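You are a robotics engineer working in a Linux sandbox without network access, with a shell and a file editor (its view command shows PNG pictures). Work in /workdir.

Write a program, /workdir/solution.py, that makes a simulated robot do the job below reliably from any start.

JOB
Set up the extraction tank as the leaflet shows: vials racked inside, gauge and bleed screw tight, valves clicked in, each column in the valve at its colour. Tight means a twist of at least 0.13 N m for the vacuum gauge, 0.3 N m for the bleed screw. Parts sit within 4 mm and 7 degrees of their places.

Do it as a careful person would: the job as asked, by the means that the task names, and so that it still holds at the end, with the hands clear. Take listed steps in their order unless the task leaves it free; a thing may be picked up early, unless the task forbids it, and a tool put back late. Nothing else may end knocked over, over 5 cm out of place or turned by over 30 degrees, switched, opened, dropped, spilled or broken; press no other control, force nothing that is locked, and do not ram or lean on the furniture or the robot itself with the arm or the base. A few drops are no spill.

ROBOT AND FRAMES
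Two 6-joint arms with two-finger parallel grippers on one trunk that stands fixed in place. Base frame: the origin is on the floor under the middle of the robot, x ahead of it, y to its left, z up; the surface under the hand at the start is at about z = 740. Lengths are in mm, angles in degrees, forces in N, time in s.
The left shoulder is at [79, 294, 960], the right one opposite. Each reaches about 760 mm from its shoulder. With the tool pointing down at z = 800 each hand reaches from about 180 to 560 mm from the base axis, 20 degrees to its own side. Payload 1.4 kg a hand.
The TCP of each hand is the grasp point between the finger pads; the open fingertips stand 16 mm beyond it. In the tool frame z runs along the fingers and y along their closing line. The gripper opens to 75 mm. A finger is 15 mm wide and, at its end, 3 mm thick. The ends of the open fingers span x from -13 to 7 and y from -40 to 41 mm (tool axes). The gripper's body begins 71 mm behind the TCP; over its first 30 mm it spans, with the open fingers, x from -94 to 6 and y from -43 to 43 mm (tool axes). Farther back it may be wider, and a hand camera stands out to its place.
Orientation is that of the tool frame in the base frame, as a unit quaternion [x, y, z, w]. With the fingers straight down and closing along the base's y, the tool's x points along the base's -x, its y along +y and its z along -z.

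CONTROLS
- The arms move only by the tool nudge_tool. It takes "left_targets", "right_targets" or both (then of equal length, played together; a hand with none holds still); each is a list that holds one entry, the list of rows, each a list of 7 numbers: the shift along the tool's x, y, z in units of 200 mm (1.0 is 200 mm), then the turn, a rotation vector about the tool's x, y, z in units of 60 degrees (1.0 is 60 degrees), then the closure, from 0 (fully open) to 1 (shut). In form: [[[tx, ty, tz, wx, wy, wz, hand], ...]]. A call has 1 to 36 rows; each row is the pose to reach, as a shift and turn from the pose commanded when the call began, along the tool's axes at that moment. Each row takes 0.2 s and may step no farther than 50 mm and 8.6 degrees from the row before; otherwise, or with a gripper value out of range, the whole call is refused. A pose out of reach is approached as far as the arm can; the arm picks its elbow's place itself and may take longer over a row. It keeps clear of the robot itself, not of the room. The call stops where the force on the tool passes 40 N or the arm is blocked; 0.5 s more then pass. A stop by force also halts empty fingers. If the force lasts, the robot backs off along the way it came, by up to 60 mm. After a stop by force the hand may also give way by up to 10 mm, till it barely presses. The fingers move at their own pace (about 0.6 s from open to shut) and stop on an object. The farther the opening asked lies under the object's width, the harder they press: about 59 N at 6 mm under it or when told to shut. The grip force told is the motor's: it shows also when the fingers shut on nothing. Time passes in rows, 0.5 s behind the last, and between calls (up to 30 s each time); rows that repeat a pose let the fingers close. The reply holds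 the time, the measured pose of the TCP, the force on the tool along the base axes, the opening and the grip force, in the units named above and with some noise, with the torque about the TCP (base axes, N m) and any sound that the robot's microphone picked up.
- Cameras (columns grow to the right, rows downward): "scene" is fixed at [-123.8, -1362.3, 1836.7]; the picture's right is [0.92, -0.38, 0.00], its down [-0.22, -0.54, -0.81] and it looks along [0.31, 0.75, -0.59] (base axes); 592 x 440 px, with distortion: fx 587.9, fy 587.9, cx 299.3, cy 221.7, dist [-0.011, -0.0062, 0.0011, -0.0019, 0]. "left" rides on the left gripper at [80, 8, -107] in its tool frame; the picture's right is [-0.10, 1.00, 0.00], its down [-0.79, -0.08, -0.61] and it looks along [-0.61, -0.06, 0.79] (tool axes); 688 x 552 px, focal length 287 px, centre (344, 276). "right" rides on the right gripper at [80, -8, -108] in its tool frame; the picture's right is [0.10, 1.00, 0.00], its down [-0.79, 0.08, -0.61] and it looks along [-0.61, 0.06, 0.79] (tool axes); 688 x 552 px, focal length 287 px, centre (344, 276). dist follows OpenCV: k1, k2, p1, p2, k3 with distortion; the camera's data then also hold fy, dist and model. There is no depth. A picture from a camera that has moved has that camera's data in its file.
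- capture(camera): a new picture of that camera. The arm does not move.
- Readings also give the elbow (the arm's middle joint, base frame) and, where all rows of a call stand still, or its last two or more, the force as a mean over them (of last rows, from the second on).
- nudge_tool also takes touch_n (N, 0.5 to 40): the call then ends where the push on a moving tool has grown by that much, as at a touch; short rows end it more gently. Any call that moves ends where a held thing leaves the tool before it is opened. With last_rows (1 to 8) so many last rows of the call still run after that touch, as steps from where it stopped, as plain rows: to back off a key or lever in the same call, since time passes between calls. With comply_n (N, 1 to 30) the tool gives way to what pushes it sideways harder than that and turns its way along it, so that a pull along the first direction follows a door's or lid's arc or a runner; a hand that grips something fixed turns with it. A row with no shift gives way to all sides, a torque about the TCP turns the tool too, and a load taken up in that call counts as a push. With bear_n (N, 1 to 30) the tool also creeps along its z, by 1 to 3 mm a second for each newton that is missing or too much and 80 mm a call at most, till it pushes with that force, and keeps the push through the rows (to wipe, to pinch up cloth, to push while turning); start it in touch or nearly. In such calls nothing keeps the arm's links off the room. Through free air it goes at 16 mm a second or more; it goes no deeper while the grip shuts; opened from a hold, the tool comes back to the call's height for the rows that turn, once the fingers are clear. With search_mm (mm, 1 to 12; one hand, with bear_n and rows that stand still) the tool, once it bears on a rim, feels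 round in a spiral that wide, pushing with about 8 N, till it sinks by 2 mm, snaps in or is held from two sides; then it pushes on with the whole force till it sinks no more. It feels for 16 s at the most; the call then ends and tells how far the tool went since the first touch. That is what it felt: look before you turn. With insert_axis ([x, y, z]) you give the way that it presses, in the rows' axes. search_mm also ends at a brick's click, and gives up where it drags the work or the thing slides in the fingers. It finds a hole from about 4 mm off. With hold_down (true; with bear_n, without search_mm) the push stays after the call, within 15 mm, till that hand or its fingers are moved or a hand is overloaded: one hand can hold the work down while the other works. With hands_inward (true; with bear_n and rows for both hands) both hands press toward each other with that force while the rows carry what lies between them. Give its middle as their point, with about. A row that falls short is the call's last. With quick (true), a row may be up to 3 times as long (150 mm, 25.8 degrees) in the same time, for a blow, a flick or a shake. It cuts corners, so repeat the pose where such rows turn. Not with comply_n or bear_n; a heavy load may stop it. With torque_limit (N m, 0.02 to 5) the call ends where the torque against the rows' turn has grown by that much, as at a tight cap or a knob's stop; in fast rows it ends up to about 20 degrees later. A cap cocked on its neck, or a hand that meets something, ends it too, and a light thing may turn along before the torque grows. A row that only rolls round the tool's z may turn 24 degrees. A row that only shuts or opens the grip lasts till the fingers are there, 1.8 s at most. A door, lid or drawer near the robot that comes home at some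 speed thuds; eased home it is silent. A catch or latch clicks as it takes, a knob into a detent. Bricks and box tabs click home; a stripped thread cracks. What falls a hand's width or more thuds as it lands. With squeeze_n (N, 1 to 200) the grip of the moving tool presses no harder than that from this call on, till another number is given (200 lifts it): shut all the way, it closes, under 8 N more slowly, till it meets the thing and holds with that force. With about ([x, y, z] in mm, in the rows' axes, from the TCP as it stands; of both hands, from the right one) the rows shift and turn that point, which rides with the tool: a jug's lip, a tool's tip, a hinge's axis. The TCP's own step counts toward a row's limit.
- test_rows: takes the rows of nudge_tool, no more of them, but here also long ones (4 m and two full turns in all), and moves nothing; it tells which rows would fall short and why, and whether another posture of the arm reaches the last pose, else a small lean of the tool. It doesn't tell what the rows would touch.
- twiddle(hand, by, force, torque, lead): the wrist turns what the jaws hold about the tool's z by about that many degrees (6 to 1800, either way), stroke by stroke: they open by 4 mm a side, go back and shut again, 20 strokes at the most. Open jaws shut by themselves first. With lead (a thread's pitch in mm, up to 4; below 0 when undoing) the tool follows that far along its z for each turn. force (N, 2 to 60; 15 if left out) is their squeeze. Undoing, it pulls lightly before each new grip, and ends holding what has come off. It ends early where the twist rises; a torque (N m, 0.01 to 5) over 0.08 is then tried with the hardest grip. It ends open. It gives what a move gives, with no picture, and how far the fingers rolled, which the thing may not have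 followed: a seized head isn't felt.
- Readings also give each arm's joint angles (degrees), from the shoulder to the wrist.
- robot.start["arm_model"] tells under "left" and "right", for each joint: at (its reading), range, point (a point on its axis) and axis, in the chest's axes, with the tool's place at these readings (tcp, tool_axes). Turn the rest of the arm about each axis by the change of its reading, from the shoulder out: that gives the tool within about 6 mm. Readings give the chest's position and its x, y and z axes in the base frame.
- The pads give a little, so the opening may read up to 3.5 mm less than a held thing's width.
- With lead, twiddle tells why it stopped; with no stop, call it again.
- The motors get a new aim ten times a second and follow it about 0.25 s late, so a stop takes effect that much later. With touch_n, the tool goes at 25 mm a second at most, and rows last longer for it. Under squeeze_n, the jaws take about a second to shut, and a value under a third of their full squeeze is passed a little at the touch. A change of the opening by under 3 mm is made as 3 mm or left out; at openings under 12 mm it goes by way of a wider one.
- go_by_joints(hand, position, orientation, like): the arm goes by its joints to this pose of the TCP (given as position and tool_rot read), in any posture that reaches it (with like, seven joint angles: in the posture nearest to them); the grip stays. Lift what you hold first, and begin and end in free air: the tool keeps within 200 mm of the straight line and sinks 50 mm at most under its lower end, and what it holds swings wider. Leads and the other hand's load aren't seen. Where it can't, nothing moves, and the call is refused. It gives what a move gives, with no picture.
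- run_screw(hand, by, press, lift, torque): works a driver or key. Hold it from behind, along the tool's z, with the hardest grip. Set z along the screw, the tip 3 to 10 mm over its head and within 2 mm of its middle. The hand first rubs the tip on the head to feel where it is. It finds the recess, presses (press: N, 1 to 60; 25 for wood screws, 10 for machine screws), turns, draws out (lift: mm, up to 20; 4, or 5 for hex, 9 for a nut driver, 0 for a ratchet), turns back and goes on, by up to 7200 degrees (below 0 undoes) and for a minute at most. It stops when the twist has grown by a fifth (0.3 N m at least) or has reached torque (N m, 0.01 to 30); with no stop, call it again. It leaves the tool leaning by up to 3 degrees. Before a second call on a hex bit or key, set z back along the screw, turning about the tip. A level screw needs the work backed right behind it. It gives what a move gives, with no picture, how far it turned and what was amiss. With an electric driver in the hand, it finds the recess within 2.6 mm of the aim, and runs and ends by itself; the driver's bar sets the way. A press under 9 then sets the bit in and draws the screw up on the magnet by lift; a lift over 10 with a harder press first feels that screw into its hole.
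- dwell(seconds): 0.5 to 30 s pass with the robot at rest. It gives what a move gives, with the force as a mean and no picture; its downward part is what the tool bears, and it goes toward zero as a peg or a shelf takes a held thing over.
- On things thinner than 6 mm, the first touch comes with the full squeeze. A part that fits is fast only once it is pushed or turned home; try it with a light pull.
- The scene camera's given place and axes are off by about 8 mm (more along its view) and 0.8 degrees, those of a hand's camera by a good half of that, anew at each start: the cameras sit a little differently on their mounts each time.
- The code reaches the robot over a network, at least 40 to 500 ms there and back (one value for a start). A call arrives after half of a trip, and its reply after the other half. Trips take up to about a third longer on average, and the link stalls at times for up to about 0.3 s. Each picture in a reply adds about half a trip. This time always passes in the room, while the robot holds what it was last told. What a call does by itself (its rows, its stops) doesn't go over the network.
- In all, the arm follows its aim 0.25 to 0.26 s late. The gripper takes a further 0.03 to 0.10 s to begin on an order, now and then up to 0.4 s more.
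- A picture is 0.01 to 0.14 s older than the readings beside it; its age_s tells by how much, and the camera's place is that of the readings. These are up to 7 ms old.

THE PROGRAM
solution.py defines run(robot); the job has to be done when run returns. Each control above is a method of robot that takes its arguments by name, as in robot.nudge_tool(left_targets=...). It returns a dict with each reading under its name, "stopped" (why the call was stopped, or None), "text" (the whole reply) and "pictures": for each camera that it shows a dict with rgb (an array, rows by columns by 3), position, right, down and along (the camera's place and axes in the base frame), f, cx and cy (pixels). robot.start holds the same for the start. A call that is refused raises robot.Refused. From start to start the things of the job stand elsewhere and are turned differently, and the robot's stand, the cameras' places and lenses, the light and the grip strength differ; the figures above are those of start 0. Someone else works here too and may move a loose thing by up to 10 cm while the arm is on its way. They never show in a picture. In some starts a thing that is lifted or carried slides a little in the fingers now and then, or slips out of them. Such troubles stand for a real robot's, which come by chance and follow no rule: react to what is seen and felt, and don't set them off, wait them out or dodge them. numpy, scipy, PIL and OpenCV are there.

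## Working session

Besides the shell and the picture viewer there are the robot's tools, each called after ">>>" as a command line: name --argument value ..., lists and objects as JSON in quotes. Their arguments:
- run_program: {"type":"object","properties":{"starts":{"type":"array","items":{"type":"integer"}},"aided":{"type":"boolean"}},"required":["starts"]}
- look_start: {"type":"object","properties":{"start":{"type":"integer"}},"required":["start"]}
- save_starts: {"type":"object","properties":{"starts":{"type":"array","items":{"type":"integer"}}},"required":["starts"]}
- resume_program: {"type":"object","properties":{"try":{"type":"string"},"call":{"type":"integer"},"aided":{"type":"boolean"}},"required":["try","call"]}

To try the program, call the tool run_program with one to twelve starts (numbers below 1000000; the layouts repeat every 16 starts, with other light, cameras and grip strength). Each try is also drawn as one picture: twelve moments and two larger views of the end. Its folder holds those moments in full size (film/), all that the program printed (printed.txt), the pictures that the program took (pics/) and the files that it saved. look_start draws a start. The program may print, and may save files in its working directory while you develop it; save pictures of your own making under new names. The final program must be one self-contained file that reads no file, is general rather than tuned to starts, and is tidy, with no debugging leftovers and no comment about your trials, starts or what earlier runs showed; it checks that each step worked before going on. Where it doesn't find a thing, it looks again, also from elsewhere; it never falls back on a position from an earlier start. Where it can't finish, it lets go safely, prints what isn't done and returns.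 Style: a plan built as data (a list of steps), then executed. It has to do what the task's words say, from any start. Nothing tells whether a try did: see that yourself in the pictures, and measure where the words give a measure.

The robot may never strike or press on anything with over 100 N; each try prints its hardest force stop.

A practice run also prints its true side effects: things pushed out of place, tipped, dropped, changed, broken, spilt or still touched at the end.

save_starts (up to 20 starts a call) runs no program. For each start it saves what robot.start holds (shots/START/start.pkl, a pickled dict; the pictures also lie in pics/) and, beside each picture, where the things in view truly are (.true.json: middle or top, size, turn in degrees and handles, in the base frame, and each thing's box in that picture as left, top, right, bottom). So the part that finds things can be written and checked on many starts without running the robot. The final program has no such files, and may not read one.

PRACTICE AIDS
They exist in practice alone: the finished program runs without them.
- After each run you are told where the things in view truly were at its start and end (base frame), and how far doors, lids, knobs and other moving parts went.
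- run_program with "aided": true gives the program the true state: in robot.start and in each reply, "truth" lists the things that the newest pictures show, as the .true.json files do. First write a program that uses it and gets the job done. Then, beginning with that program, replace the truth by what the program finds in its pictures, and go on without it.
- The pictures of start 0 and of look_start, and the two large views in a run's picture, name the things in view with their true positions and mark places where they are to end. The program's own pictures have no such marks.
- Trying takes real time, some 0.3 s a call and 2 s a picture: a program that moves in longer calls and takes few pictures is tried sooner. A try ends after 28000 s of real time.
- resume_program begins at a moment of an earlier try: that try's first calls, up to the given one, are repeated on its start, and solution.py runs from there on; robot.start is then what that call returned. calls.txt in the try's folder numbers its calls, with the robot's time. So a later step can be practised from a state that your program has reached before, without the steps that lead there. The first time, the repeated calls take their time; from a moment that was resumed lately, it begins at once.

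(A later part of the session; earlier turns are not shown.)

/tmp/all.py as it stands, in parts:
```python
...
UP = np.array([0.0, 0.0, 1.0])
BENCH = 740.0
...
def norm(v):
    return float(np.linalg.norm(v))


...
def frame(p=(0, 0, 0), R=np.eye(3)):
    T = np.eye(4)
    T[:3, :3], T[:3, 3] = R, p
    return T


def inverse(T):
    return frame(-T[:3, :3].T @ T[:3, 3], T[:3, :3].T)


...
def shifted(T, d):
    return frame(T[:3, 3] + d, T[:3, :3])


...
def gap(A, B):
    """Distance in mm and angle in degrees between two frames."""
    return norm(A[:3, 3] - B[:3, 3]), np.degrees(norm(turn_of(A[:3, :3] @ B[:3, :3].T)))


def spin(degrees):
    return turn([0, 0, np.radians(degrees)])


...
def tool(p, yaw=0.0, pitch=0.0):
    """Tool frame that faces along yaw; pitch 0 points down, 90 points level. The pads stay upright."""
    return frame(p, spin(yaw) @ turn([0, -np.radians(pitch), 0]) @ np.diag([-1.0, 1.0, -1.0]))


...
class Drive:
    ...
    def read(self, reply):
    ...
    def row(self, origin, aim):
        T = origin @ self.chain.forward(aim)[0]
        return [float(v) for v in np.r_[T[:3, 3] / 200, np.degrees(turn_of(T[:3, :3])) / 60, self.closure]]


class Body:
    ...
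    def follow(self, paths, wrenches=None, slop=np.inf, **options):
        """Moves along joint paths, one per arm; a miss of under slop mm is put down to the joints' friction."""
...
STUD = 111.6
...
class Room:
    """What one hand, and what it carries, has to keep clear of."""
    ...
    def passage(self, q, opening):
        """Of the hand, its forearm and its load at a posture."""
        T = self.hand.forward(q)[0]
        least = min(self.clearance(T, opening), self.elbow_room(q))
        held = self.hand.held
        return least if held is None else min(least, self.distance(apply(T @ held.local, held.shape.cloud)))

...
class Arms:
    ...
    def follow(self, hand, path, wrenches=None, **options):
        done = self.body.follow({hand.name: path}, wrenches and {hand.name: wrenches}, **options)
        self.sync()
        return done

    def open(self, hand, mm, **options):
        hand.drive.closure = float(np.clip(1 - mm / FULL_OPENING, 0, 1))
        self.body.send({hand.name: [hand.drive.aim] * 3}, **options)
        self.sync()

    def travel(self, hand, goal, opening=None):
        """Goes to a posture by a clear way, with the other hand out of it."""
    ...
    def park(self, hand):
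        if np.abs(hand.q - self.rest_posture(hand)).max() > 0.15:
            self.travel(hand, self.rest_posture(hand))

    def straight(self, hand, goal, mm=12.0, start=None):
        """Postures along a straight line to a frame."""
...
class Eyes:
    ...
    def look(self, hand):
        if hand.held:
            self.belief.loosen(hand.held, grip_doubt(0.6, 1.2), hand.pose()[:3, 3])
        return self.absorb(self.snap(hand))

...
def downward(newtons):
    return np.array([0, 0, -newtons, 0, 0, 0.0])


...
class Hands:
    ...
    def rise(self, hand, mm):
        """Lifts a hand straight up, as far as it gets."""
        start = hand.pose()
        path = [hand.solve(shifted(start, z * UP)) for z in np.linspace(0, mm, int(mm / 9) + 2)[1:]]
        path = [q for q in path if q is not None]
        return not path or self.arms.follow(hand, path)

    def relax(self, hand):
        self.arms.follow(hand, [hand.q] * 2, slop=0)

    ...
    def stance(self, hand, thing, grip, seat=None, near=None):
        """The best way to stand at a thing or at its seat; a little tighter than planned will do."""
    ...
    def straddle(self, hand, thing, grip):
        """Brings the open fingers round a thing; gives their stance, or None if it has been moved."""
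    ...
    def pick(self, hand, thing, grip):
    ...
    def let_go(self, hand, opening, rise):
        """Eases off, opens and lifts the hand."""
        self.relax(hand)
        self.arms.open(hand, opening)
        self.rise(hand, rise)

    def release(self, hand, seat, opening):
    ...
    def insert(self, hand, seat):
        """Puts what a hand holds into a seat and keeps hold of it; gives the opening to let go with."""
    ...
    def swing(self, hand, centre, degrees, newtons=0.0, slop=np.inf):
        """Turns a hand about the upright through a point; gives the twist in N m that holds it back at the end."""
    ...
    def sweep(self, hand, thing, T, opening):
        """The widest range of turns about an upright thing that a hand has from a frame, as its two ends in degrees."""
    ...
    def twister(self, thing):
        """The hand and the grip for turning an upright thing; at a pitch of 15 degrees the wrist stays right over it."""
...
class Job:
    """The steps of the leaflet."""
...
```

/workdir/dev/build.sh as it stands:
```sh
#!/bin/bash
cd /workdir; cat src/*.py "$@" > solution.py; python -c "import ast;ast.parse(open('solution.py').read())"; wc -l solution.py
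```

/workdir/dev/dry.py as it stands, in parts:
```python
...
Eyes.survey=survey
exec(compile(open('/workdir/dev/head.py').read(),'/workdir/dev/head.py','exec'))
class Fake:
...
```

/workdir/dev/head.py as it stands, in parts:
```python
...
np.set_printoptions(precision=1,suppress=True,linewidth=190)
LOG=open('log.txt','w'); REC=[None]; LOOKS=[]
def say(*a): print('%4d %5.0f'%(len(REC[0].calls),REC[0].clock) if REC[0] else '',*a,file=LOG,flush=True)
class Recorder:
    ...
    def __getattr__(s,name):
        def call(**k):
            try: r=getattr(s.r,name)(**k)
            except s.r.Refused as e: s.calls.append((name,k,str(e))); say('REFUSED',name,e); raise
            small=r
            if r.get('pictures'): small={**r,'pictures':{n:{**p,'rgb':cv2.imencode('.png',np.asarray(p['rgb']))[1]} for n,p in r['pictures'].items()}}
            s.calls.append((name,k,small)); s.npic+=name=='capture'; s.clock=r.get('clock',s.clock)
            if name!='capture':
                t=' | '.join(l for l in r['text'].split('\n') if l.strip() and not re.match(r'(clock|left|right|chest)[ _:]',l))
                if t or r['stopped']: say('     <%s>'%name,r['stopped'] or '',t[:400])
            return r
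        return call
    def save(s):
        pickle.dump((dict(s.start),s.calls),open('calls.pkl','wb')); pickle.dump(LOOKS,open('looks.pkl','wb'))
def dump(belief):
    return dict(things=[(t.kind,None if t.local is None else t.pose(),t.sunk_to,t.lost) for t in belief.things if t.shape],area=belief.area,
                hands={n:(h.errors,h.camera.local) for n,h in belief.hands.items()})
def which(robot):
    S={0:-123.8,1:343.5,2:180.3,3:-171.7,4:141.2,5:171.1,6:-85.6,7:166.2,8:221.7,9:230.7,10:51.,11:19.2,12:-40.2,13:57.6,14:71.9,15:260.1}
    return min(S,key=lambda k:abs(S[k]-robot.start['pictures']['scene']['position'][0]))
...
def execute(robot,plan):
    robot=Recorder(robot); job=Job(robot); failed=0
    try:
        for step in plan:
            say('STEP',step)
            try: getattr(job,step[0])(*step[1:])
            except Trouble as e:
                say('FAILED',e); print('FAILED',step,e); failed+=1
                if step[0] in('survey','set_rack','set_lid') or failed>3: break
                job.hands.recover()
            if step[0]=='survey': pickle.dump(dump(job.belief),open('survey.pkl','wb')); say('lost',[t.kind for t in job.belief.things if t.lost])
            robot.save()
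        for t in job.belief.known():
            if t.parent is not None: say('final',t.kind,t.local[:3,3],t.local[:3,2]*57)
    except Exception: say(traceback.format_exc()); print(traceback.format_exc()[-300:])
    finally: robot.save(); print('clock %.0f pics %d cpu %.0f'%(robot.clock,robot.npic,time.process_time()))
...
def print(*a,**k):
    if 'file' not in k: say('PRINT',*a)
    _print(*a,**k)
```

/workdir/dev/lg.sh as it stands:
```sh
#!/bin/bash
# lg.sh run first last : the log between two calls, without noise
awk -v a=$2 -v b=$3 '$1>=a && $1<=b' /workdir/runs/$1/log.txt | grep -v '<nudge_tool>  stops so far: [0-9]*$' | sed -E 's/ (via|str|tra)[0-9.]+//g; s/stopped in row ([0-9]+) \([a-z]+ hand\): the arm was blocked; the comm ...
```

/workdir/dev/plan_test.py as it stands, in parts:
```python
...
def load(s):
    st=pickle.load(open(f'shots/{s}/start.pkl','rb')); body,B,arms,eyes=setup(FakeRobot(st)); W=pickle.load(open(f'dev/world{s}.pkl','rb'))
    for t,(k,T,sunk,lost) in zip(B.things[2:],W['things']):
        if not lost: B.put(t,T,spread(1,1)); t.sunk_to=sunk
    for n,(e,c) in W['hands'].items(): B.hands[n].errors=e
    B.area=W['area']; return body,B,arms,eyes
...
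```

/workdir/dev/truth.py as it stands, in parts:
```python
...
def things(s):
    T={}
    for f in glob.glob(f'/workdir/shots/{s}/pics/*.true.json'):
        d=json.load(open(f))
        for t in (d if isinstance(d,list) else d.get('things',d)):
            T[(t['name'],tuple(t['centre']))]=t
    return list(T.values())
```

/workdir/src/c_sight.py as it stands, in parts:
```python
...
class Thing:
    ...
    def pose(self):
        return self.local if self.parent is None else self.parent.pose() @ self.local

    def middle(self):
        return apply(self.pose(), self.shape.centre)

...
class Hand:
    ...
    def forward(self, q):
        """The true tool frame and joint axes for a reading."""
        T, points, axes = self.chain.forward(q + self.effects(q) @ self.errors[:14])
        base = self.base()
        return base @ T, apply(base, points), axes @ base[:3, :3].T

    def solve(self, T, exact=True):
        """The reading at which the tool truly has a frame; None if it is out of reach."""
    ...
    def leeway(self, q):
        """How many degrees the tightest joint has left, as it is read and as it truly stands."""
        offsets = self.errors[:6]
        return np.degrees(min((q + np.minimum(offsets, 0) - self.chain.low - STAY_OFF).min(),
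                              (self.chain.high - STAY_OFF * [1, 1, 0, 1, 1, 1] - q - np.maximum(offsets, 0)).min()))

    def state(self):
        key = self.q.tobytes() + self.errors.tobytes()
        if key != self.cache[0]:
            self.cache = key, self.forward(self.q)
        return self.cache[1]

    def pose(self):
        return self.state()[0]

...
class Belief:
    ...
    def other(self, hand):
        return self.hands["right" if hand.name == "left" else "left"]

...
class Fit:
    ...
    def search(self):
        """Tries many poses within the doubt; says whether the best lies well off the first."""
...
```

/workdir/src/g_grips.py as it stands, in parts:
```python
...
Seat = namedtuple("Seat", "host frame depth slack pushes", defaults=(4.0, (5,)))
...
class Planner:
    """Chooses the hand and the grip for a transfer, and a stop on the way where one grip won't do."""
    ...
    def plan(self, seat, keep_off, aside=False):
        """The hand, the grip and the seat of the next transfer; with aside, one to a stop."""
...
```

View /workdir/v/a.png

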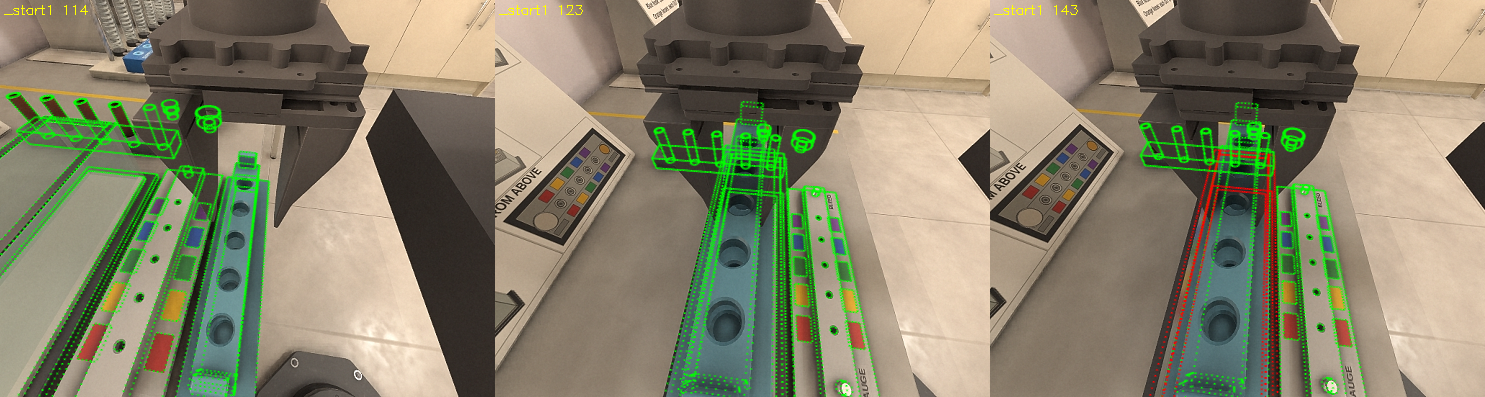

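```bash
cd /workdir && export OPENBLAS_NUM_THREADS=1; cat > /tmp/t.py <<'E'
import pickle,glob,re,numpy as np
for d in sorted(glob.glob('runs/010_*')):
    start,calls=pickle.load(open(d+'/calls.pkl','rb')); L=[l for l in open(d+'/log.txt') if re.match(r' *\d+ +\d+ ',l)]
    n=sum(' grasp ' in l for l in L); sl=[]
    for l in L:
        m=re.search(r'look \w .*shift \[(.*?)\] ([\d.]+)deg',l)
        if m and (np.linalg.norm(np.array(m[1].split(),float))>3.2 or float(m[2])>6): sl.append('%s:%.0fmm/%s'%(l.split()[0],np.linalg.norm(np.array(m[1].split(),float)),m[2]))
    print(d[-7:],'grasps',n,'shifts',' '.join(sl[:9]))
    for i,(nm,k,r) in enumerate(calls):
        if nm!='capture' and not isinstance(r,str) and 'left the tool' in r['text']:
            h='left' if 'left_targets' in k else 'right'; what=[l for l in L if ' plan ' in l and int(l.split()[0])<=i][-1].split()[3]
            g=[int(l.split()[0]) for l in L if ' grasp ' in l and int(l.split()[0])<=i][-1]
            print('    LEFT',i+1,what,'grasp+%d'%(i+1-g),re.search(r'row \d+',r['stopped'])[0],'of',len(k[h+'_targets'][0]),np.round(r[h+'_position']),'o',r[h+'_opening'],re.findall('heard.*',r['text']))
E
python /tmp/t.py; dev/lg.sh 010_start13 226 257 | head -12
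```

```text
_start0 grasps 20 shifts 424:4mm/2.1 864:4mm/4.1
_start1 grasps 19 shifts 56:5mm/0.4 507:5mm/2.0 531:4mm/0.6 703:6mm/3.5
start10 grasps 31 shifts 289:13mm/8.7 561:14mm/3.2 846:4mm/2.5 1584:8mm/7.1 1606:7mm/1.0 1622:4mm/3.3
start11 grasps 15 shifts 
start12 grasps 22 shifts 454:5mm/8.4 477:12mm/3.6 484:8mm/8.5 510:6mm/5.4 611:3mm/1.5 642:4mm/4.6 651:8mm/5.5 659:4mm/2.8 689:19mm/17.3
start13 grasps 18 shifts 
start14 grasps 28 shifts 128:7mm/1.7 167:14mm/5.4 178:12mm/4.4 187:25mm/2.8 882:4mm/3.5 884:1mm/8.0 908:3mm/1.3
    LEFT 110 rack grasp+1 row 5 of 5 [ 311. -179.  825.] o 0.0 []
    LEFT 210 rack grasp+1 row 5 of 5 [ 311. -182.  832.] o 0.0 []
start15 grasps 18 shifts 162:3mm/2.9 330:4mm/3.5 626:6mm/4.8 637:4mm/5.3 660:4mm/1.0 688:4mm/2.7
    LEFT 368 gauge grasp+3 row 1 of 13 [ 351. -352.  808.] o 0.0 []
    LEFT 642 valve grasp+18 row 4 of 4 [ 420. -112.  895.] o 0.0 []
_start4 grasps 20 shifts 803:3mm/1.7 823:3mm/1.1 896:9mm/6.9
_start5 grasps 15 shifts 
_start6 grasps 16 shifts 
_start7 grasps 29 shifts 85:5mm/8.2 87:6mm/10.7 430:4mm/2.9 453:5mm/2.3 480:4mm/2.8 517:20mm/20.8 620:3mm/3.0 627:6mm/3.2 708:8mm/4.4
    LEFT 684 screw grasp+38 row 6 of 6 [ 403. -196.  899.] o 0.7 []
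    LEFT 685 screw grasp+39 row 1 of 6 [ 399. -197.  899.] o 0.7 []
    LEFT 767 valve grasp+3 row 36 of 36 [409. -69. 958.] o 0.0 ['heard: thud, thud']
226 look r 
226 brought lid [0.9 0.3 0.8] lean 0.4
226 STEP ('screw_on', 'gauge', -111.6, 0.25)
226 plan gauge [284.1 -488.6 756.3] axis [-0. 0. 1.] right a15 w40 [0. 0. 25.] cost 0.2 0.6s
228 look r 
230 straddle (281 -487 771 y-15 p15) err [0.1 -0.4 -0.7] open 54
231 grasp 38.4/40.0 54N
233 look r gau0.86 shift [0.1 0.1 3.1] 1.1deg
235 look r gau0.92 shift [-0.1 -0. 0. ] 0.3deg
235 carry (400 -42 917 y30 p14) open 38.4 [-2.4 1.2 29.6] lean 1.3
238 lower [0.6 -0.5 13.4] -> [1.3 0.2 4.2] F [-0.6 0.2 4.7]
239 push 3 [1. 0. 3.7] F [0.7 1.4 6.4] lean 0.5
```

```bash
cd /workdir && python - <<'E'
import json
t=json.load(open('shots/4/pics/000_right.true.json'))
x=t if isinstance(t,list) else t.get('things',t)
for a in x[:3]: print(a)
E
cat dev/truth.py; grep -n "truth" dev/exp*.py | head -5; grep -rn "test_rows" runs/*/printed.txt | head -3
```

```text
{'name': 'vacuum tank', 'centre': [501.0, -217.0, 788.0], 'size': [284.0, 100.0, 96.0], 'yaw': -92.0, 'tilt': 0, 'foot_top_z': [740.0, 835.0], 'box': [162, 225, 383, 349]}
{'name': 'vial rack', 'centre': [269.0, -230.0, 775.0], 'size': [242.0, 60.0, 70.0], 'yaw': -79.0, 'tilt': 0, 'foot_top_z': [740.0, 810.0], 'box': [158, 62, 408, 133]}
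{'name': 'tank lid', 'centre': [392.0, -220.0, 758.0], 'size': [260.0, 78.0, 37.0], 'yaw': -90.0, 'tilt': 0, 'foot_top_z': [740.0, 777.0], 'box': [178, 158, 393, 253]}
import json,glob,numpy as np
def things(s):
    T={}
    for f in glob.glob(f'/workdir/shots/{s}/pics/*.true.json'):
        d=json.load(open(f))
        for t in (d if isinstance(d,list) else d.get('things',d)):
            T[(t['name'],tuple(t['centre']))]=t
    return list(T.values())
dev/exp6.py:9:        lid=[t for t in robot.start['truth'] if t['name']=='tank lid'][0]['centre'][:2]
dev/exp_head.py:33:        PICS.append(dict(tag=tag,hand=n,pic=r['pictures'][n],q=d.q.copy(),opening=d.opening,truth=r.get('truth'),qs={k:v.q.copy() for k,v in s.b.drives.items()},way=d.way.copy()))
dev/expcal.py:4:        lid=np.array([t for t in robot.start['truth'] if t['name']=='tank lid'][0]['centre'][:2])
```

```bash
cd /workdir && python - <<'E'
s=open('dev/head.py').read()
s=s.replace("""            if name!='capture':
                t=' | '.join(l for l in r['text'].split('\\n') if l.strip() and not re.match(r'(clock|left|right|chest)[ _:]',l))
""","""            if r.get('truth'): TRUTH[:]=r['truth']
            if name not in('capture','test_rows'):
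                t=' | '.join(l for l in r['text'].split('\\n') if l.strip() and not l.startswith('stops so') and ('reach' in l or not re.match(r'(clock|left|right|chest)[ _:]',l)))
""").replace("LOOKS=[]\n","LOOKS=[]; TRUTH=[]; STATES=[]\n",1)
s=s.replace("pickle.dump(LOOKS,open('looks.pkl','wb'))","pickle.dump(LOOKS,open('looks.pkl','wb')); pickle.dump(STATES,open('states.pkl','wb'))")
s=s.replace("def which(robot):","""def state(job):
    B=job.belief; idx=lambda t:None if t is None else t.name if isinstance(t,Hand) else B.things.index(t)
    return dict(call=len(REC[0].calls),things=[(t.kind,t.local,idx(t.parent),t.lost,t.sunk_to) for t in B.things],area=B.area,cov=B.cov.astype(np.float32),
                hands={n:dict(errors=h.errors,grey=h.grey,held=idx(h.held),gripped=h.gripped,drive={k:np.copy(v) for k,v in vars(h.drive).items() if k not in('chain','name')}) for n,h in B.hands.items()})
def restore(job,S):
    B=job.belief; get=lambda i:None if i is None else B.hands[i] if isinstance(i,str) else B.things[i]
    for t,(k,local,parent,lost,sunk) in zip(B.things,S['things']): t.local,t.parent,t.lost,t.sunk_to=local,get(parent),lost,sunk
    B.area,B.cov=S['area'],S['cov'].astype(float)
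    for n,h in B.hands.items():
        d=S['hands'][n]; h.errors,h.grey,h.held,h.gripped=d['errors'],d['grey'],get(d['held']),d['gripped']
        for k,v in d['drive'].items(): setattr(h.drive,k,v if v.ndim else v.item())
        h.q,h.opening=h.drive.q,h.drive.opening
def true(name):
    return [(t['centre'],t['yaw'],t['tilt']) for t in TRUTH if name in t['name']]
def which(robot):""")
s=s.replace("            say('STEP',step)\n","            say('STEP',step); STATES.append((step,state(job)))\n")
s=s.replace("say('FAILED',e); print","STATES.append((('failed',),state(job))); say('FAILED',e); print")
open('dev/head.py','w').write(s)
E
cat > dev/exp11.py <<'E'
def sample_reach(self):
    R=self.body.robot; rnd=np.random.default_rng(1); out=[]
    for h in self.belief.hands.values(): self.arms.park(h)
    for n in range(520):
        h=self.belief.hands['left' if n%2 else 'right']; d=h.drive
        while True:
            T=tool([rnd.uniform(170,480),h.side*rnd.uniform(-260,420),rnd.choice([rnd.uniform(745,800),rnd.uniform(800,960)])],rnd.uniform(-180,180),rnd.uniform(-45,92))
            q=d.chain.solve(T)
            if q is not None and h.leeway(q)>0: break
        aims=[d.aim+(q-d.aim)*(k+1)/36 for k in range(36)]; o=inverse(d.chain.forward(d.aim)[0])
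        try: t=R.test_rows(**{h.name+'_targets':[[d.row(o,a) for a in aims]]})['text']
        except R.Refused as e: t='REFUSED '+str(e)
        out.append((h.name,d.aim.copy(),q,t,self.belief.other(h).drive.aim.copy()))
    pickle.dump(out,open('reach.pkl','wb'))
Job.sample_reach=sample_reach
def block_test(self):
    h=self.belief.hands['right']; H=self.hands; self.arms.park(self.belief.other(h))
    for reach,pitch,step,per in((350,15,3,20),(420,15,3,20),(480,15,3,20),(480,15,3,3),(480,15,1.2,36),(480,15,6,20),(420,0,3,20),(450,45,3,20),(450,45,1.2,36),(450,45,3,3)):
        room=Room(self.belief,h)
        for b in sorted(range(-40,60,3),key=abs):
            T=tool(h.chain.points[0]*[1,1,0]+spin(b)@[reach,0,0]+BENCH*UP,b,pitch)@frame([0,0,-16]); qs=[h.solve(shifted(T,z*UP)) for z in(18,70)]
            if all(q is not None and room.passage(q,0)>8 for q in qs) and h.solve(shifted(T,-8*UP)) is not None: break
        else: say('no spot',reach,pitch); continue
        self.arms.travel(h,qs[1],0); self.arms.follow(h,self.arms.straight(h,shifted(T,8*UP))); self.arms.follow(h,self.arms.straight(h,shifted(T,-6*UP),4),slop=0)
        q0=h.q.copy(); ramp=np.arange(step,38,step); say('BLOCK',reach,pitch,step,per)
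        for a in range(0,len(ramp),per):
            part=ramp[a:a+per]; ok=self.arms.follow(h,[q0]*len(part),[downward(f) for f in part],slop=0)
            say('   upto',part[-1],ok,'F',h.drive.force,'off %.0f mm %.0f deg'%gap(h.chain.forward(h.drive.aim)[0],h.drive.told),np.degrees(h.q-q0))
            if not ok: break
        else: self.arms.follow(h,[q0]*10,[downward(f) for f in np.linspace(ramp[-1],0,10)],slop=0)
        H.rise(h,70)
Job.block_test=block_test
def tell(self,hand,thing,tag):
    self.eyes.look(hand); say('  TELL',tag,'belief',(inverse(self.lid.pose())@thing.pose())[:3,3],'true',true(thing.kind),true('lid'))
def strokes(self,thing,n,squeeze,newtons,span=200):
    H=self.hands; hand, grip = H.twister(thing); stance = H.straddle(hand, thing, grip)
    low, high = H.sweep(hand, thing, stance.frame, stance.opening); low=max(low,high-span)
    hand.swung, centre, angle = stance.frame, thing.middle(), 0
    for k in range(n):
        H.swing(hand, centre, high - angle); say('  PROBE squeeze',squeeze,'press',newtons,'span',high-low)
        H.arms.open(hand, 0, squeeze_n=squeeze); top=0
        for part in np.diff(np.linspace(high, low, 6)):
            top=max(top,H.swing(hand, centre, part, newtons, slop=0)); say('      lag',np.degrees(hand.drive.aim-hand.q),'q',np.degrees(hand.q))
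        angle=low; H.relax(hand); H.arms.open(hand, stance.opening); tell(self,hand,thing,'stroke %d'%k)
        if top>.75: break
    H.let_go(hand, stance.opening, 45); tell(self,hand,thing,'end')
def screw_test(self,kind,pushes,offsets,runs):
    H=self.hands; thing=self.parts[kind][0]; x=STUD if kind=='screw' else -STUD
    for dx,dy in offsets:
        seat=Seat(self.lid, frame([x+dx, dy, 26]), 11, 12, pushes); say('OFFSET',dx,dy)
        if thing.parent is self.lid: thing.local=frame(thing.local[:3,3]); thing.sunk_to=self.lid.pose()[2,3]+37
        hand,grip,_=Planner(self.belief,thing).plan(seat,nowhere)
        if not H.pick(hand,thing,grip): continue
        opening=H.insert(hand,seat); tell(self,hand,thing,'held'); H.release(hand,seat,opening); tell(self,hand,thing,'released')
    for r in runs: strokes(self,thing,*r)
Job.screw_test=screw_test
def run(robot):
    S=which(robot); pre=[('survey',),('set_lid',)]
    Z=[(0,0)]
    execute(robot,{0:[('sample_reach',)],1:[('survey',),('block_test',)],
      13:pre+[('screw_test','screw',(3,),Z,[(12,30,5)]),('screw_test','gauge',(3,),Z,[(8,20,3)])],
      4:pre+[('screw_test','screw',(3,10,20),Z,[(12,59,10)]),('screw_test','gauge',(3,),Z,[(8,59,5)])],
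      3:pre+[('screw_test','screw',(3,),[(0,0),(1.2,0),(-1.2,0),(0,1.2),(0,-1.2),(0,0)],[(10,59,2)])],
      2:pre+[('screw_test','screw',(3,),[(0,0)]*4,[(3,15,0),(8,59,5)])]}[S])
E
dev/build.sh dev/head.py dev/exp11.py
```

```text
2413 solution.py
```

>>> run_program --starts '[0,1,2,3,4,13]' --aided true

```text
start 0: the program ran to its end; ended at 39 s after 522 calls; force stops 0; side effects: none; picture: runs/011_start0/film.png
truly, at the start (base frame, mm): vacuum tank middle [592.0, -125.0, 788.0], turned -94.0 degrees; vial rack middle [350.0, -142.0, 775.0], turned -93.0 degrees; tank lid middle [470.0, -125.0, 758.0], turned -93.0 degrees; collection vial middle [338.0, -340.0, 778.0], turned -90.0 degrees; extraction column middle [411.0, 189.0, 775.0], turned -176.0 degrees; collection vial middle [386.0, -340.0, 778.0], turned -90.0 degrees; extraction column middle [299.0, 201.0, 775.0], turned 143.0 degrees; collection vial middle [434.0, -340.0, 778.0], turned -90.0 degrees; extraction column middle [609.0, 93.0, 775.0], turned -32.0 degrees; collection vial middle [482.0, -339.0, 778.0], turned -90.0 degrees; extraction column middle [407.0, 228.0, 775.0], turned 77.0 degrees; collection vial middle [530.0, -339.0, 778.0], turned -90.0 degrees; extraction column middle [392.0, 139.0, 781.0], turned -89.0 degrees; vacuum gauge middle [487.0, -488.0, 756.0], turned -168.0 degrees; bleed screw middle [508.0, -401.0, 753.0], turned 106.0 degrees; flow valve middle [279.0, -4.0, 747.0], turned 172.0 degrees
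truly, at the end (base frame, mm): vacuum tank middle [592.0, -125.0, 788.0], turned -94.0 degrees; vial rack middle [350.0, -142.0, 775.0], turned -93.0 degrees; tank lid middle [470.0, -125.0, 758.0], turned -93.0 degrees; collection vial middle [338.0, -340.0, 778.0], turned -90.0 degrees; extraction column middle [411.0, 189.0, 775.0], turned -176.0 degrees; collection vial middle [386.0, -340.0, 778.0], turned -90.0 degrees; extraction column middle [299.0, 201.0, 775.0], turned 143.0 degrees; collection vial middle [434.0, -340.0, 778.0], turned -90.0 degrees; extraction column middle [609.0, 93.0, 775.0], turned -32.0 degrees; collection vial middle [482.0, -339.0, 778.0], turned -90.0 degrees; extraction column middle [407.0, 228.0, 775.0], turned 77.0 degrees; collection vial middle [530.0, -339.0, 778.0], turned -90.0 degrees; extraction column middle [392.0, 139.0, 781.0], turned -89.0 degrees; vacuum gauge middle [487.0, -488.0, 756.0], turned -168.0 degrees; bleed screw middle [508.0, -401.0, 753.0], turned 106.0 degrees; flow valve middle [279.0, -4.0, 747.0], turned 172.0 degrees
clock 7 pics 0 cpu 5

start 1: the program ran to its end; ended at 214 s after 84 calls; force stops 0; side effects: none; picture: runs/011_start1/film.png
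truly, at the start (base frame, mm): vacuum tank middle [617.0, -206.0, 788.0], turned -91.0 degrees; vial rack middle [351.0, -259.0, 775.0], turned -91.0 degrees; tank lid middle [473.0, -241.0, 758.0], turned -91.0 degrees; collection vial middle [456.0, -426.0, 778.0], turned -89.0 degrees; extraction column middle [521.0, 105.0, 775.0], turned -29.0 degrees; collection vial middle [504.0, -424.0, 778.0], turned -89.0 degrees; extraction column middle [331.0, 112.0, 775.0], turned 133.0 degrees; collection vial middle [552.0, -423.0, 778.0], turned -89.0 degrees; extraction column middle [690.0, -13.0, 775.0], turned -163.0 degrees; collection vial middle [600.0, -422.0, 778.0], turned -89.0 degrees; extraction column middle [417.0, 42.0, 781.0], turned -90.0 degrees; collection vial middle [648.0, -421.0, 778.0], turned -89.0 degrees; extraction column middle [562.0, 112.0, 775.0], turned 23.0 degrees; vacuum gauge middle [397.0, -492.0, 756.0], turned -100.0 degrees; bleed screw middle [475.0, -519.0, 753.0], turned 163.0 degrees; flow valve middle [344.0, 1.0, 747.0], turned -170.0 degrees
truly, at the end (base frame, mm): vacuum tank middle [617.0, -206.0, 788.0], turned -91.0 degrees; vial rack middle [351.0, -259.0, 775.0], turned -91.0 degrees; tank lid middle [473.0, -241.0, 758.0], turned -91.0 degrees; collection vial middle [456.0, -426.0, 778.0], turned -89.0 degrees; extraction column middle [521.0, 105.0, 775.0], turned -29.0 degrees; collection vial middle [504.0, -424.0, 778.0], turned -89.0 degrees; extraction column middle [331.0, 112.0, 775.0], turned 133.0 degrees; collection vial middle [552.0, -423.0, 778.0], turned -89.0 degrees; extraction column middle [690.0, -13.0, 775.0], turned -163.0 degrees; collection vial middle [600.0, -422.0, 778.0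], turned -89.0 degrees; extraction column middle [417.0, 42.0, 781.0], turned -90.0 degrees; collection vial middle [648.0, -421.0, 778.0], turned -89.0 degrees; extraction column middle [562.0, 112.0, 775.0], turned 23.0 degrees; vacuum gauge middle [397.0, -492.0, 756.0], turned -100.0 degrees; bleed screw middle [477.0, -570.0, 753.0], turned 162.0 degrees; flow valve middle [344.0, 1.0, 747.0], turned -170.0 degrees
clock 214 pics 12 cpu 27

start 2: the program ran to its end; ended at 338 s after 177 calls; force stops 0; side effects: none; picture: runs/011_start2/film.png
truly, at the start (base frame, mm): vacuum tank middle [488.0, -18.0, 788.0], turned -88.0 degrees; vial rack middle [250.0, -12.0, 775.0], turned -89.0 degrees; tank lid middle [344.0, -30.0, 758.0], turned -87.0 degrees; collection vial middle [231.0, -211.0, 778.0], turned -89.0 degrees; extraction column middle [511.0, 214.0, 775.0], turned 90.0 degrees; collection vial middle [279.0, -210.0, 778.0], turned -89.0 degrees; extraction column middle [234.0, 300.0, 775.0], turned 59.0 degrees; collection vial middle [327.0, -209.0, 778.0], turned -89.0 degrees; extraction column middle [401.0, 298.0, 775.0], turned 152.0 degrees; collection vial middle [375.0, -208.0, 778.0], turned -89.0 degrees; extraction column middle [273.0, 325.0, 775.0], turned 76.0 degrees; collection vial middle [423.0, -207.0, 778.0], turned -89.0 degrees; extraction column middle [353.0, 310.0, 775.0], turned 51.0 degrees; vacuum gauge middle [397.0, -374.0, 756.0], turned 82.0 degrees; bleed screw middle [372.0, -267.0, 753.0], turned -30.0 degrees; flow valve middle [212.0, 197.0, 747.0], turned 12.0 degrees
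truly, at the end (base frame, mm): vacuum tank middle [487.0, -18.0, 788.0], turned -88.0 degrees; vial rack middle [250.0, -12.0, 775.0], turned -89.0 degrees; tank lid middle [569.0, -24.0, 764.0], turned -89.0 degrees; collection vial middle [231.0, -211.0, 778.0], turned -89.0 degrees; extraction column middle [511.0, 214.0, 775.0], turned 90.0 degrees; collection vial middle [279.0, -210.0, 778.0], turned -89.0 degrees; extraction column middle [234.0, 300.0, 775.0], turned 59.0 degrees; collection vial middle [327.0, -209.0, 778.0], turned -89.0 degrees; extraction column middle [401.0, 298.0, 775.0], turned 152.0 degrees; collection vial middle [375.0, -208.0, 778.0], turned -89.0 degrees; extraction column middle [273.0, 325.0, 775.0], turned 76.0 degrees; collection vial middle [423.0, -207.0, 778.0], turned -89.0 degrees; extraction column middle [353.0, 310.0, 775.0], turned 51.0 degrees; vacuum gauge middle [397.0, -374.0, 756.0], turned 82.0 degrees; bleed screw middle [571.0, -136.0, 794.0], turned -148.0 degrees; flow valve middle [212.0, 197.0, 747.0], turned 12.0 degrees
elf,thing,*r)
                   ~~~~~~~^^^^^^^^^^^^^^^
  File "solution.py", line 2386, in strokes
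    low, high = H.sweep(hand, thing, stance.frame, stance.opening); low=max(low,high-span)
                                     ^^^^^^^^^^^^
AttributeError: 'NoneType' object has no attribute 'frame'

clock 338 pics 53 cpu 48

start 3: the program ran to its end; ended at 417 s after 177 calls; force stops 0; side effects: none; picture: runs/011_start3/film.png
truly, at the start (base frame, mm): vacuum tank middle [468.0, -20.0, 788.0], turned -96.0 degrees; vial rack middle [195.0, 7.0, 775.0], turned 85.0 degrees; tank lid middle [329.0, -40.0, 758.0], turned -95.0 degrees; collection vial middle [219.0, -212.0, 778.0], turned -90.0 degrees; extraction column middle [367.0, 216.0, 775.0], turned 127.0 degrees; collection vial middle [267.0, -212.0, 778.0], turned -90.0 degrees; extraction column middle [203.0, 214.0, 775.0], turned -82.0 degrees; collection vial middle [315.0, -212.0, 778.0], turned -90.0 degrees; extraction column middle [513.0, 242.0, 775.0], turned -102.0 degrees; collection vial middle [363.0, -212.0, 778.0], turned -90.0 degrees; extraction column middle [263.0, 258.0, 781.0], turned -91.0 degrees; collection vial middle [411.0, -212.0, 778.0], turned -90.0 degrees; extraction column middle [308.0, 322.0, 775.0], turned 23.0 degrees; vacuum gauge middle [330.0, -280.0, 756.0], turned 176.0 degrees; bleed screw middle [499.0, -201.0, 753.0], turned -47.0 degrees; flow valve middle [219.0, 170.0, 762.0], turned -90.0 degrees
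truly, at the end (base frame, mm): vacuum tank middle [468.0, -20.0, 788.0], turned -96.0 degrees; vial rack middle [195.0, 7.0, 775.0], turned 85.0 degrees; tank lid middle [467.0, -23.0, 851.0], turned -96.0 degrees; collection vial middle [219.0, -212.0, 778.0], turned -90.0 degrees; extraction column middle [367.0, 216.0, 775.0], turned 127.0 degrees; collection vial middle [267.0, -212.0, 778.0], turned -90.0 degrees; extraction column middle [203.0, 214.0, 775.0], turned -82.0 degrees; collection vial middle [315.0, -212.0, 778.0], turned -90.0 degrees; extraction column middle [513.0, 242.0, 775.0], turned -102.0 degrees; collection vial middle [363.0, -212.0, 778.0], turned -90.0 degrees; extraction column middle [263.0, 258.0, 781.0], turned -91.0 degrees; collection vial middle [411.0, -212.0, 778.0], turned -90.0 degrees; extraction column middle [308.0, 322.0, 775.0], turned 23.0 degrees; vacuum gauge middle [330.0, -280.0, 756.0], turned 176.0 degrees; bleed screw middle [388.0, -210.0, 778.0], turned -158.0 degrees; flow valve middle [219.0, 170.0, 762.0], turned -90.0 degrees
FAILED ('screw_test', 'screw', (3,), [(0, 0), (1.2, 0), (-1.2, 0), (0, 1.2), (0, -1.2), (0, 0)], [(10, 59, 2)]) the screw is nowhere to be seen
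clock 417 pics 68 cpu 92

start 4: the program ran to its end; ended at 671 s after 318 calls; force stops 0; side effects: none; picture: runs/011_start4/film.png
truly, at the start (base frame, mm): vacuum tank middle [501.0, -217.0, 788.0], turned -92.0 degrees; vial rack middle [269.0, -230.0, 775.0], turned -79.0 degrees; tank lid middle [392.0, -220.0, 758.0], turned -90.0 degrees; collection vial middle [269.0, -412.0, 778.0], turned -90.0 degrees; extraction column middle [444.0, 127.0, 775.0], turned 11.0 degrees; collection vial middle [317.0, -412.0, 778.0], turned -90.0 degrees; extraction column middle [242.0, 107.0, 775.0], turned 107.0 degrees; collection vial middle [365.0, -412.0, 778.0], turned -90.0 degrees; extraction column middle [537.0, 115.0, 775.0], turned 146.0 degrees; collection vial middle [413.0, -412.0, 778.0], turned -90.0 degrees; extraction column middle [373.0, 126.0, 775.0], turned 168.0 degrees; collection vial middle [461.0, -412.0, 778.0], turned -90.0 degrees; extraction column middle [365.0, 42.0, 781.0], turned -90.0 degrees; vacuum gauge middle [422.0, -575.0, 756.0], turned -5.0 degrees; bleed screw middle [520.0, -520.0, 753.0], turned 134.0 degrees; flow valve middle [220.0, -25.0, 747.0], turned 43.0 degrees
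truly, at the end (base frame, mm): vacuum tank middle [501.0, -217.0, 788.0], turned -92.0 degrees; vial rack middle [269.0, -230.0, 775.0], turned -79.0 degrees; tank lid middle [501.0, -217.0, 848.0], turned -92.0 degrees; collection vial middle [269.0, -412.0, 778.0], turned -90.0 degrees; extraction column middle [444.0, 127.0, 775.0], turned 11.0 degrees; collection vial middle [317.0, -412.0, 778.0], turned -90.0 degrees; extraction column middle [242.0, 107.0, 775.0], turned 107.0 degrees; collection vial middle [365.0, -412.0, 778.0], turned -90.0 degrees; extraction column middle [537.0, 115.0, 775.0], turned 146.0 degrees; collection vial middle [413.0, -412.0, 778.0], turned -90.0 degrees; extraction column middle [373.0, 126.0, 775.0], turned 168.0 degrees; collection vial middle [461.0, -412.0, 778.0], turned -90.0 degrees; extraction column middle [365.0, 42.0, 781.0], turned -90.0 degrees; vacuum gauge middle [505.0, -105.0, 873.0], turned 40.0 degrees; bleed screw middle [497.0, -329.0, 870.0], turned 164.0 degrees; flow valve middle [220.0, -25.0, 747.0], turned 43.0 degrees
clock 671 pics 51 cpu 47

start 13: the program ran to its end; ended at 456 s after 239 calls; force stops 2, the hardest at 48 N; side effects: spe gauge is still touched; picture: runs/011_start13/film.png
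truly, at the start (base frame, mm): vacuum tank middle [482.0, -157.0, 788.0], turned -94.0 degrees; vial rack middle [221.0, -184.0, 775.0], turned -84.0 degrees; tank lid middle [322.0, -158.0, 758.0], turned -90.0 degrees; collection vial middle [256.0, -363.0, 778.0], turned -89.0 degrees; extraction column middle [363.0, 92.0, 781.0], turned -90.0 degrees; collection vial middle [304.0, -362.0, 778.0], turned -89.0 degrees; extraction column middle [196.0, 138.0, 775.0], turned -106.0 degrees; collection vial middle [352.0, -361.0, 778.0], turned -89.0 degrees; extraction column middle [477.0, 99.0, 775.0], turned 122.0 degrees; collection vial middle [400.0, -360.0, 778.0], turned -89.0 degrees; extraction column middle [297.0, 157.0, 775.0], turned -11.0 degrees; collection vial middle [448.0, -359.0, 778.0], turned -89.0 degrees; extraction column middle [426.0, 178.0, 775.0], turned -169.0 degrees; vacuum gauge middle [282.0, -487.0, 756.0], turned 175.0 degrees; bleed screw middle [493.0, -453.0, 753.0], turned -94.0 degrees; flow valve middle [231.0, 51.0, 747.0], turned -173.0 degrees
truly, at the end (base frame, mm): vacuum tank middle [482.0, -157.0, 788.0], turned -95.0 degrees; vial rack middle [221.0, -184.0, 775.0], turned -84.0 degrees; tank lid middle [482.0, -156.0, 848.0], turned -95.0 degrees; collection vial middle [256.0, -363.0, 778.0], turned -89.0 degrees; extraction column middle [363.0, 92.0, 781.0], turned -90.0 degrees; collection vial middle [304.0, -362.0, 778.0], turned -89.0 degrees; collection vial middle [352.0, -361.0, 778.0], turned -89.0 degrees; extraction column middle [477.0, 99.0, 775.0], turned 122.0 degrees; collection vial middle [400.0, -360.0, 778.0], turned -89.0 degrees; extraction column middle [297.0, 157.0, 775.0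], turned -11.0 degrees; collection vial middle [448.0, -359.0, 778.0], turned -89.0 degrees; extraction column middle [426.0, 178.0, 775.0], turned -169.0 degrees; vacuum gauge middle [491.0, -44.0, 877.0], turned 111.0 degrees; bleed screw middle [473.0, -268.0, 870.0], turned -79.0 degrees; flow valve middle [231.0, 51.0, 747.0], turned -173.0 degrees; flow valve middle [267.0, 20.0, 762.0], turned -90.0 degrees
clock 456 pics 44 cpu 42
```

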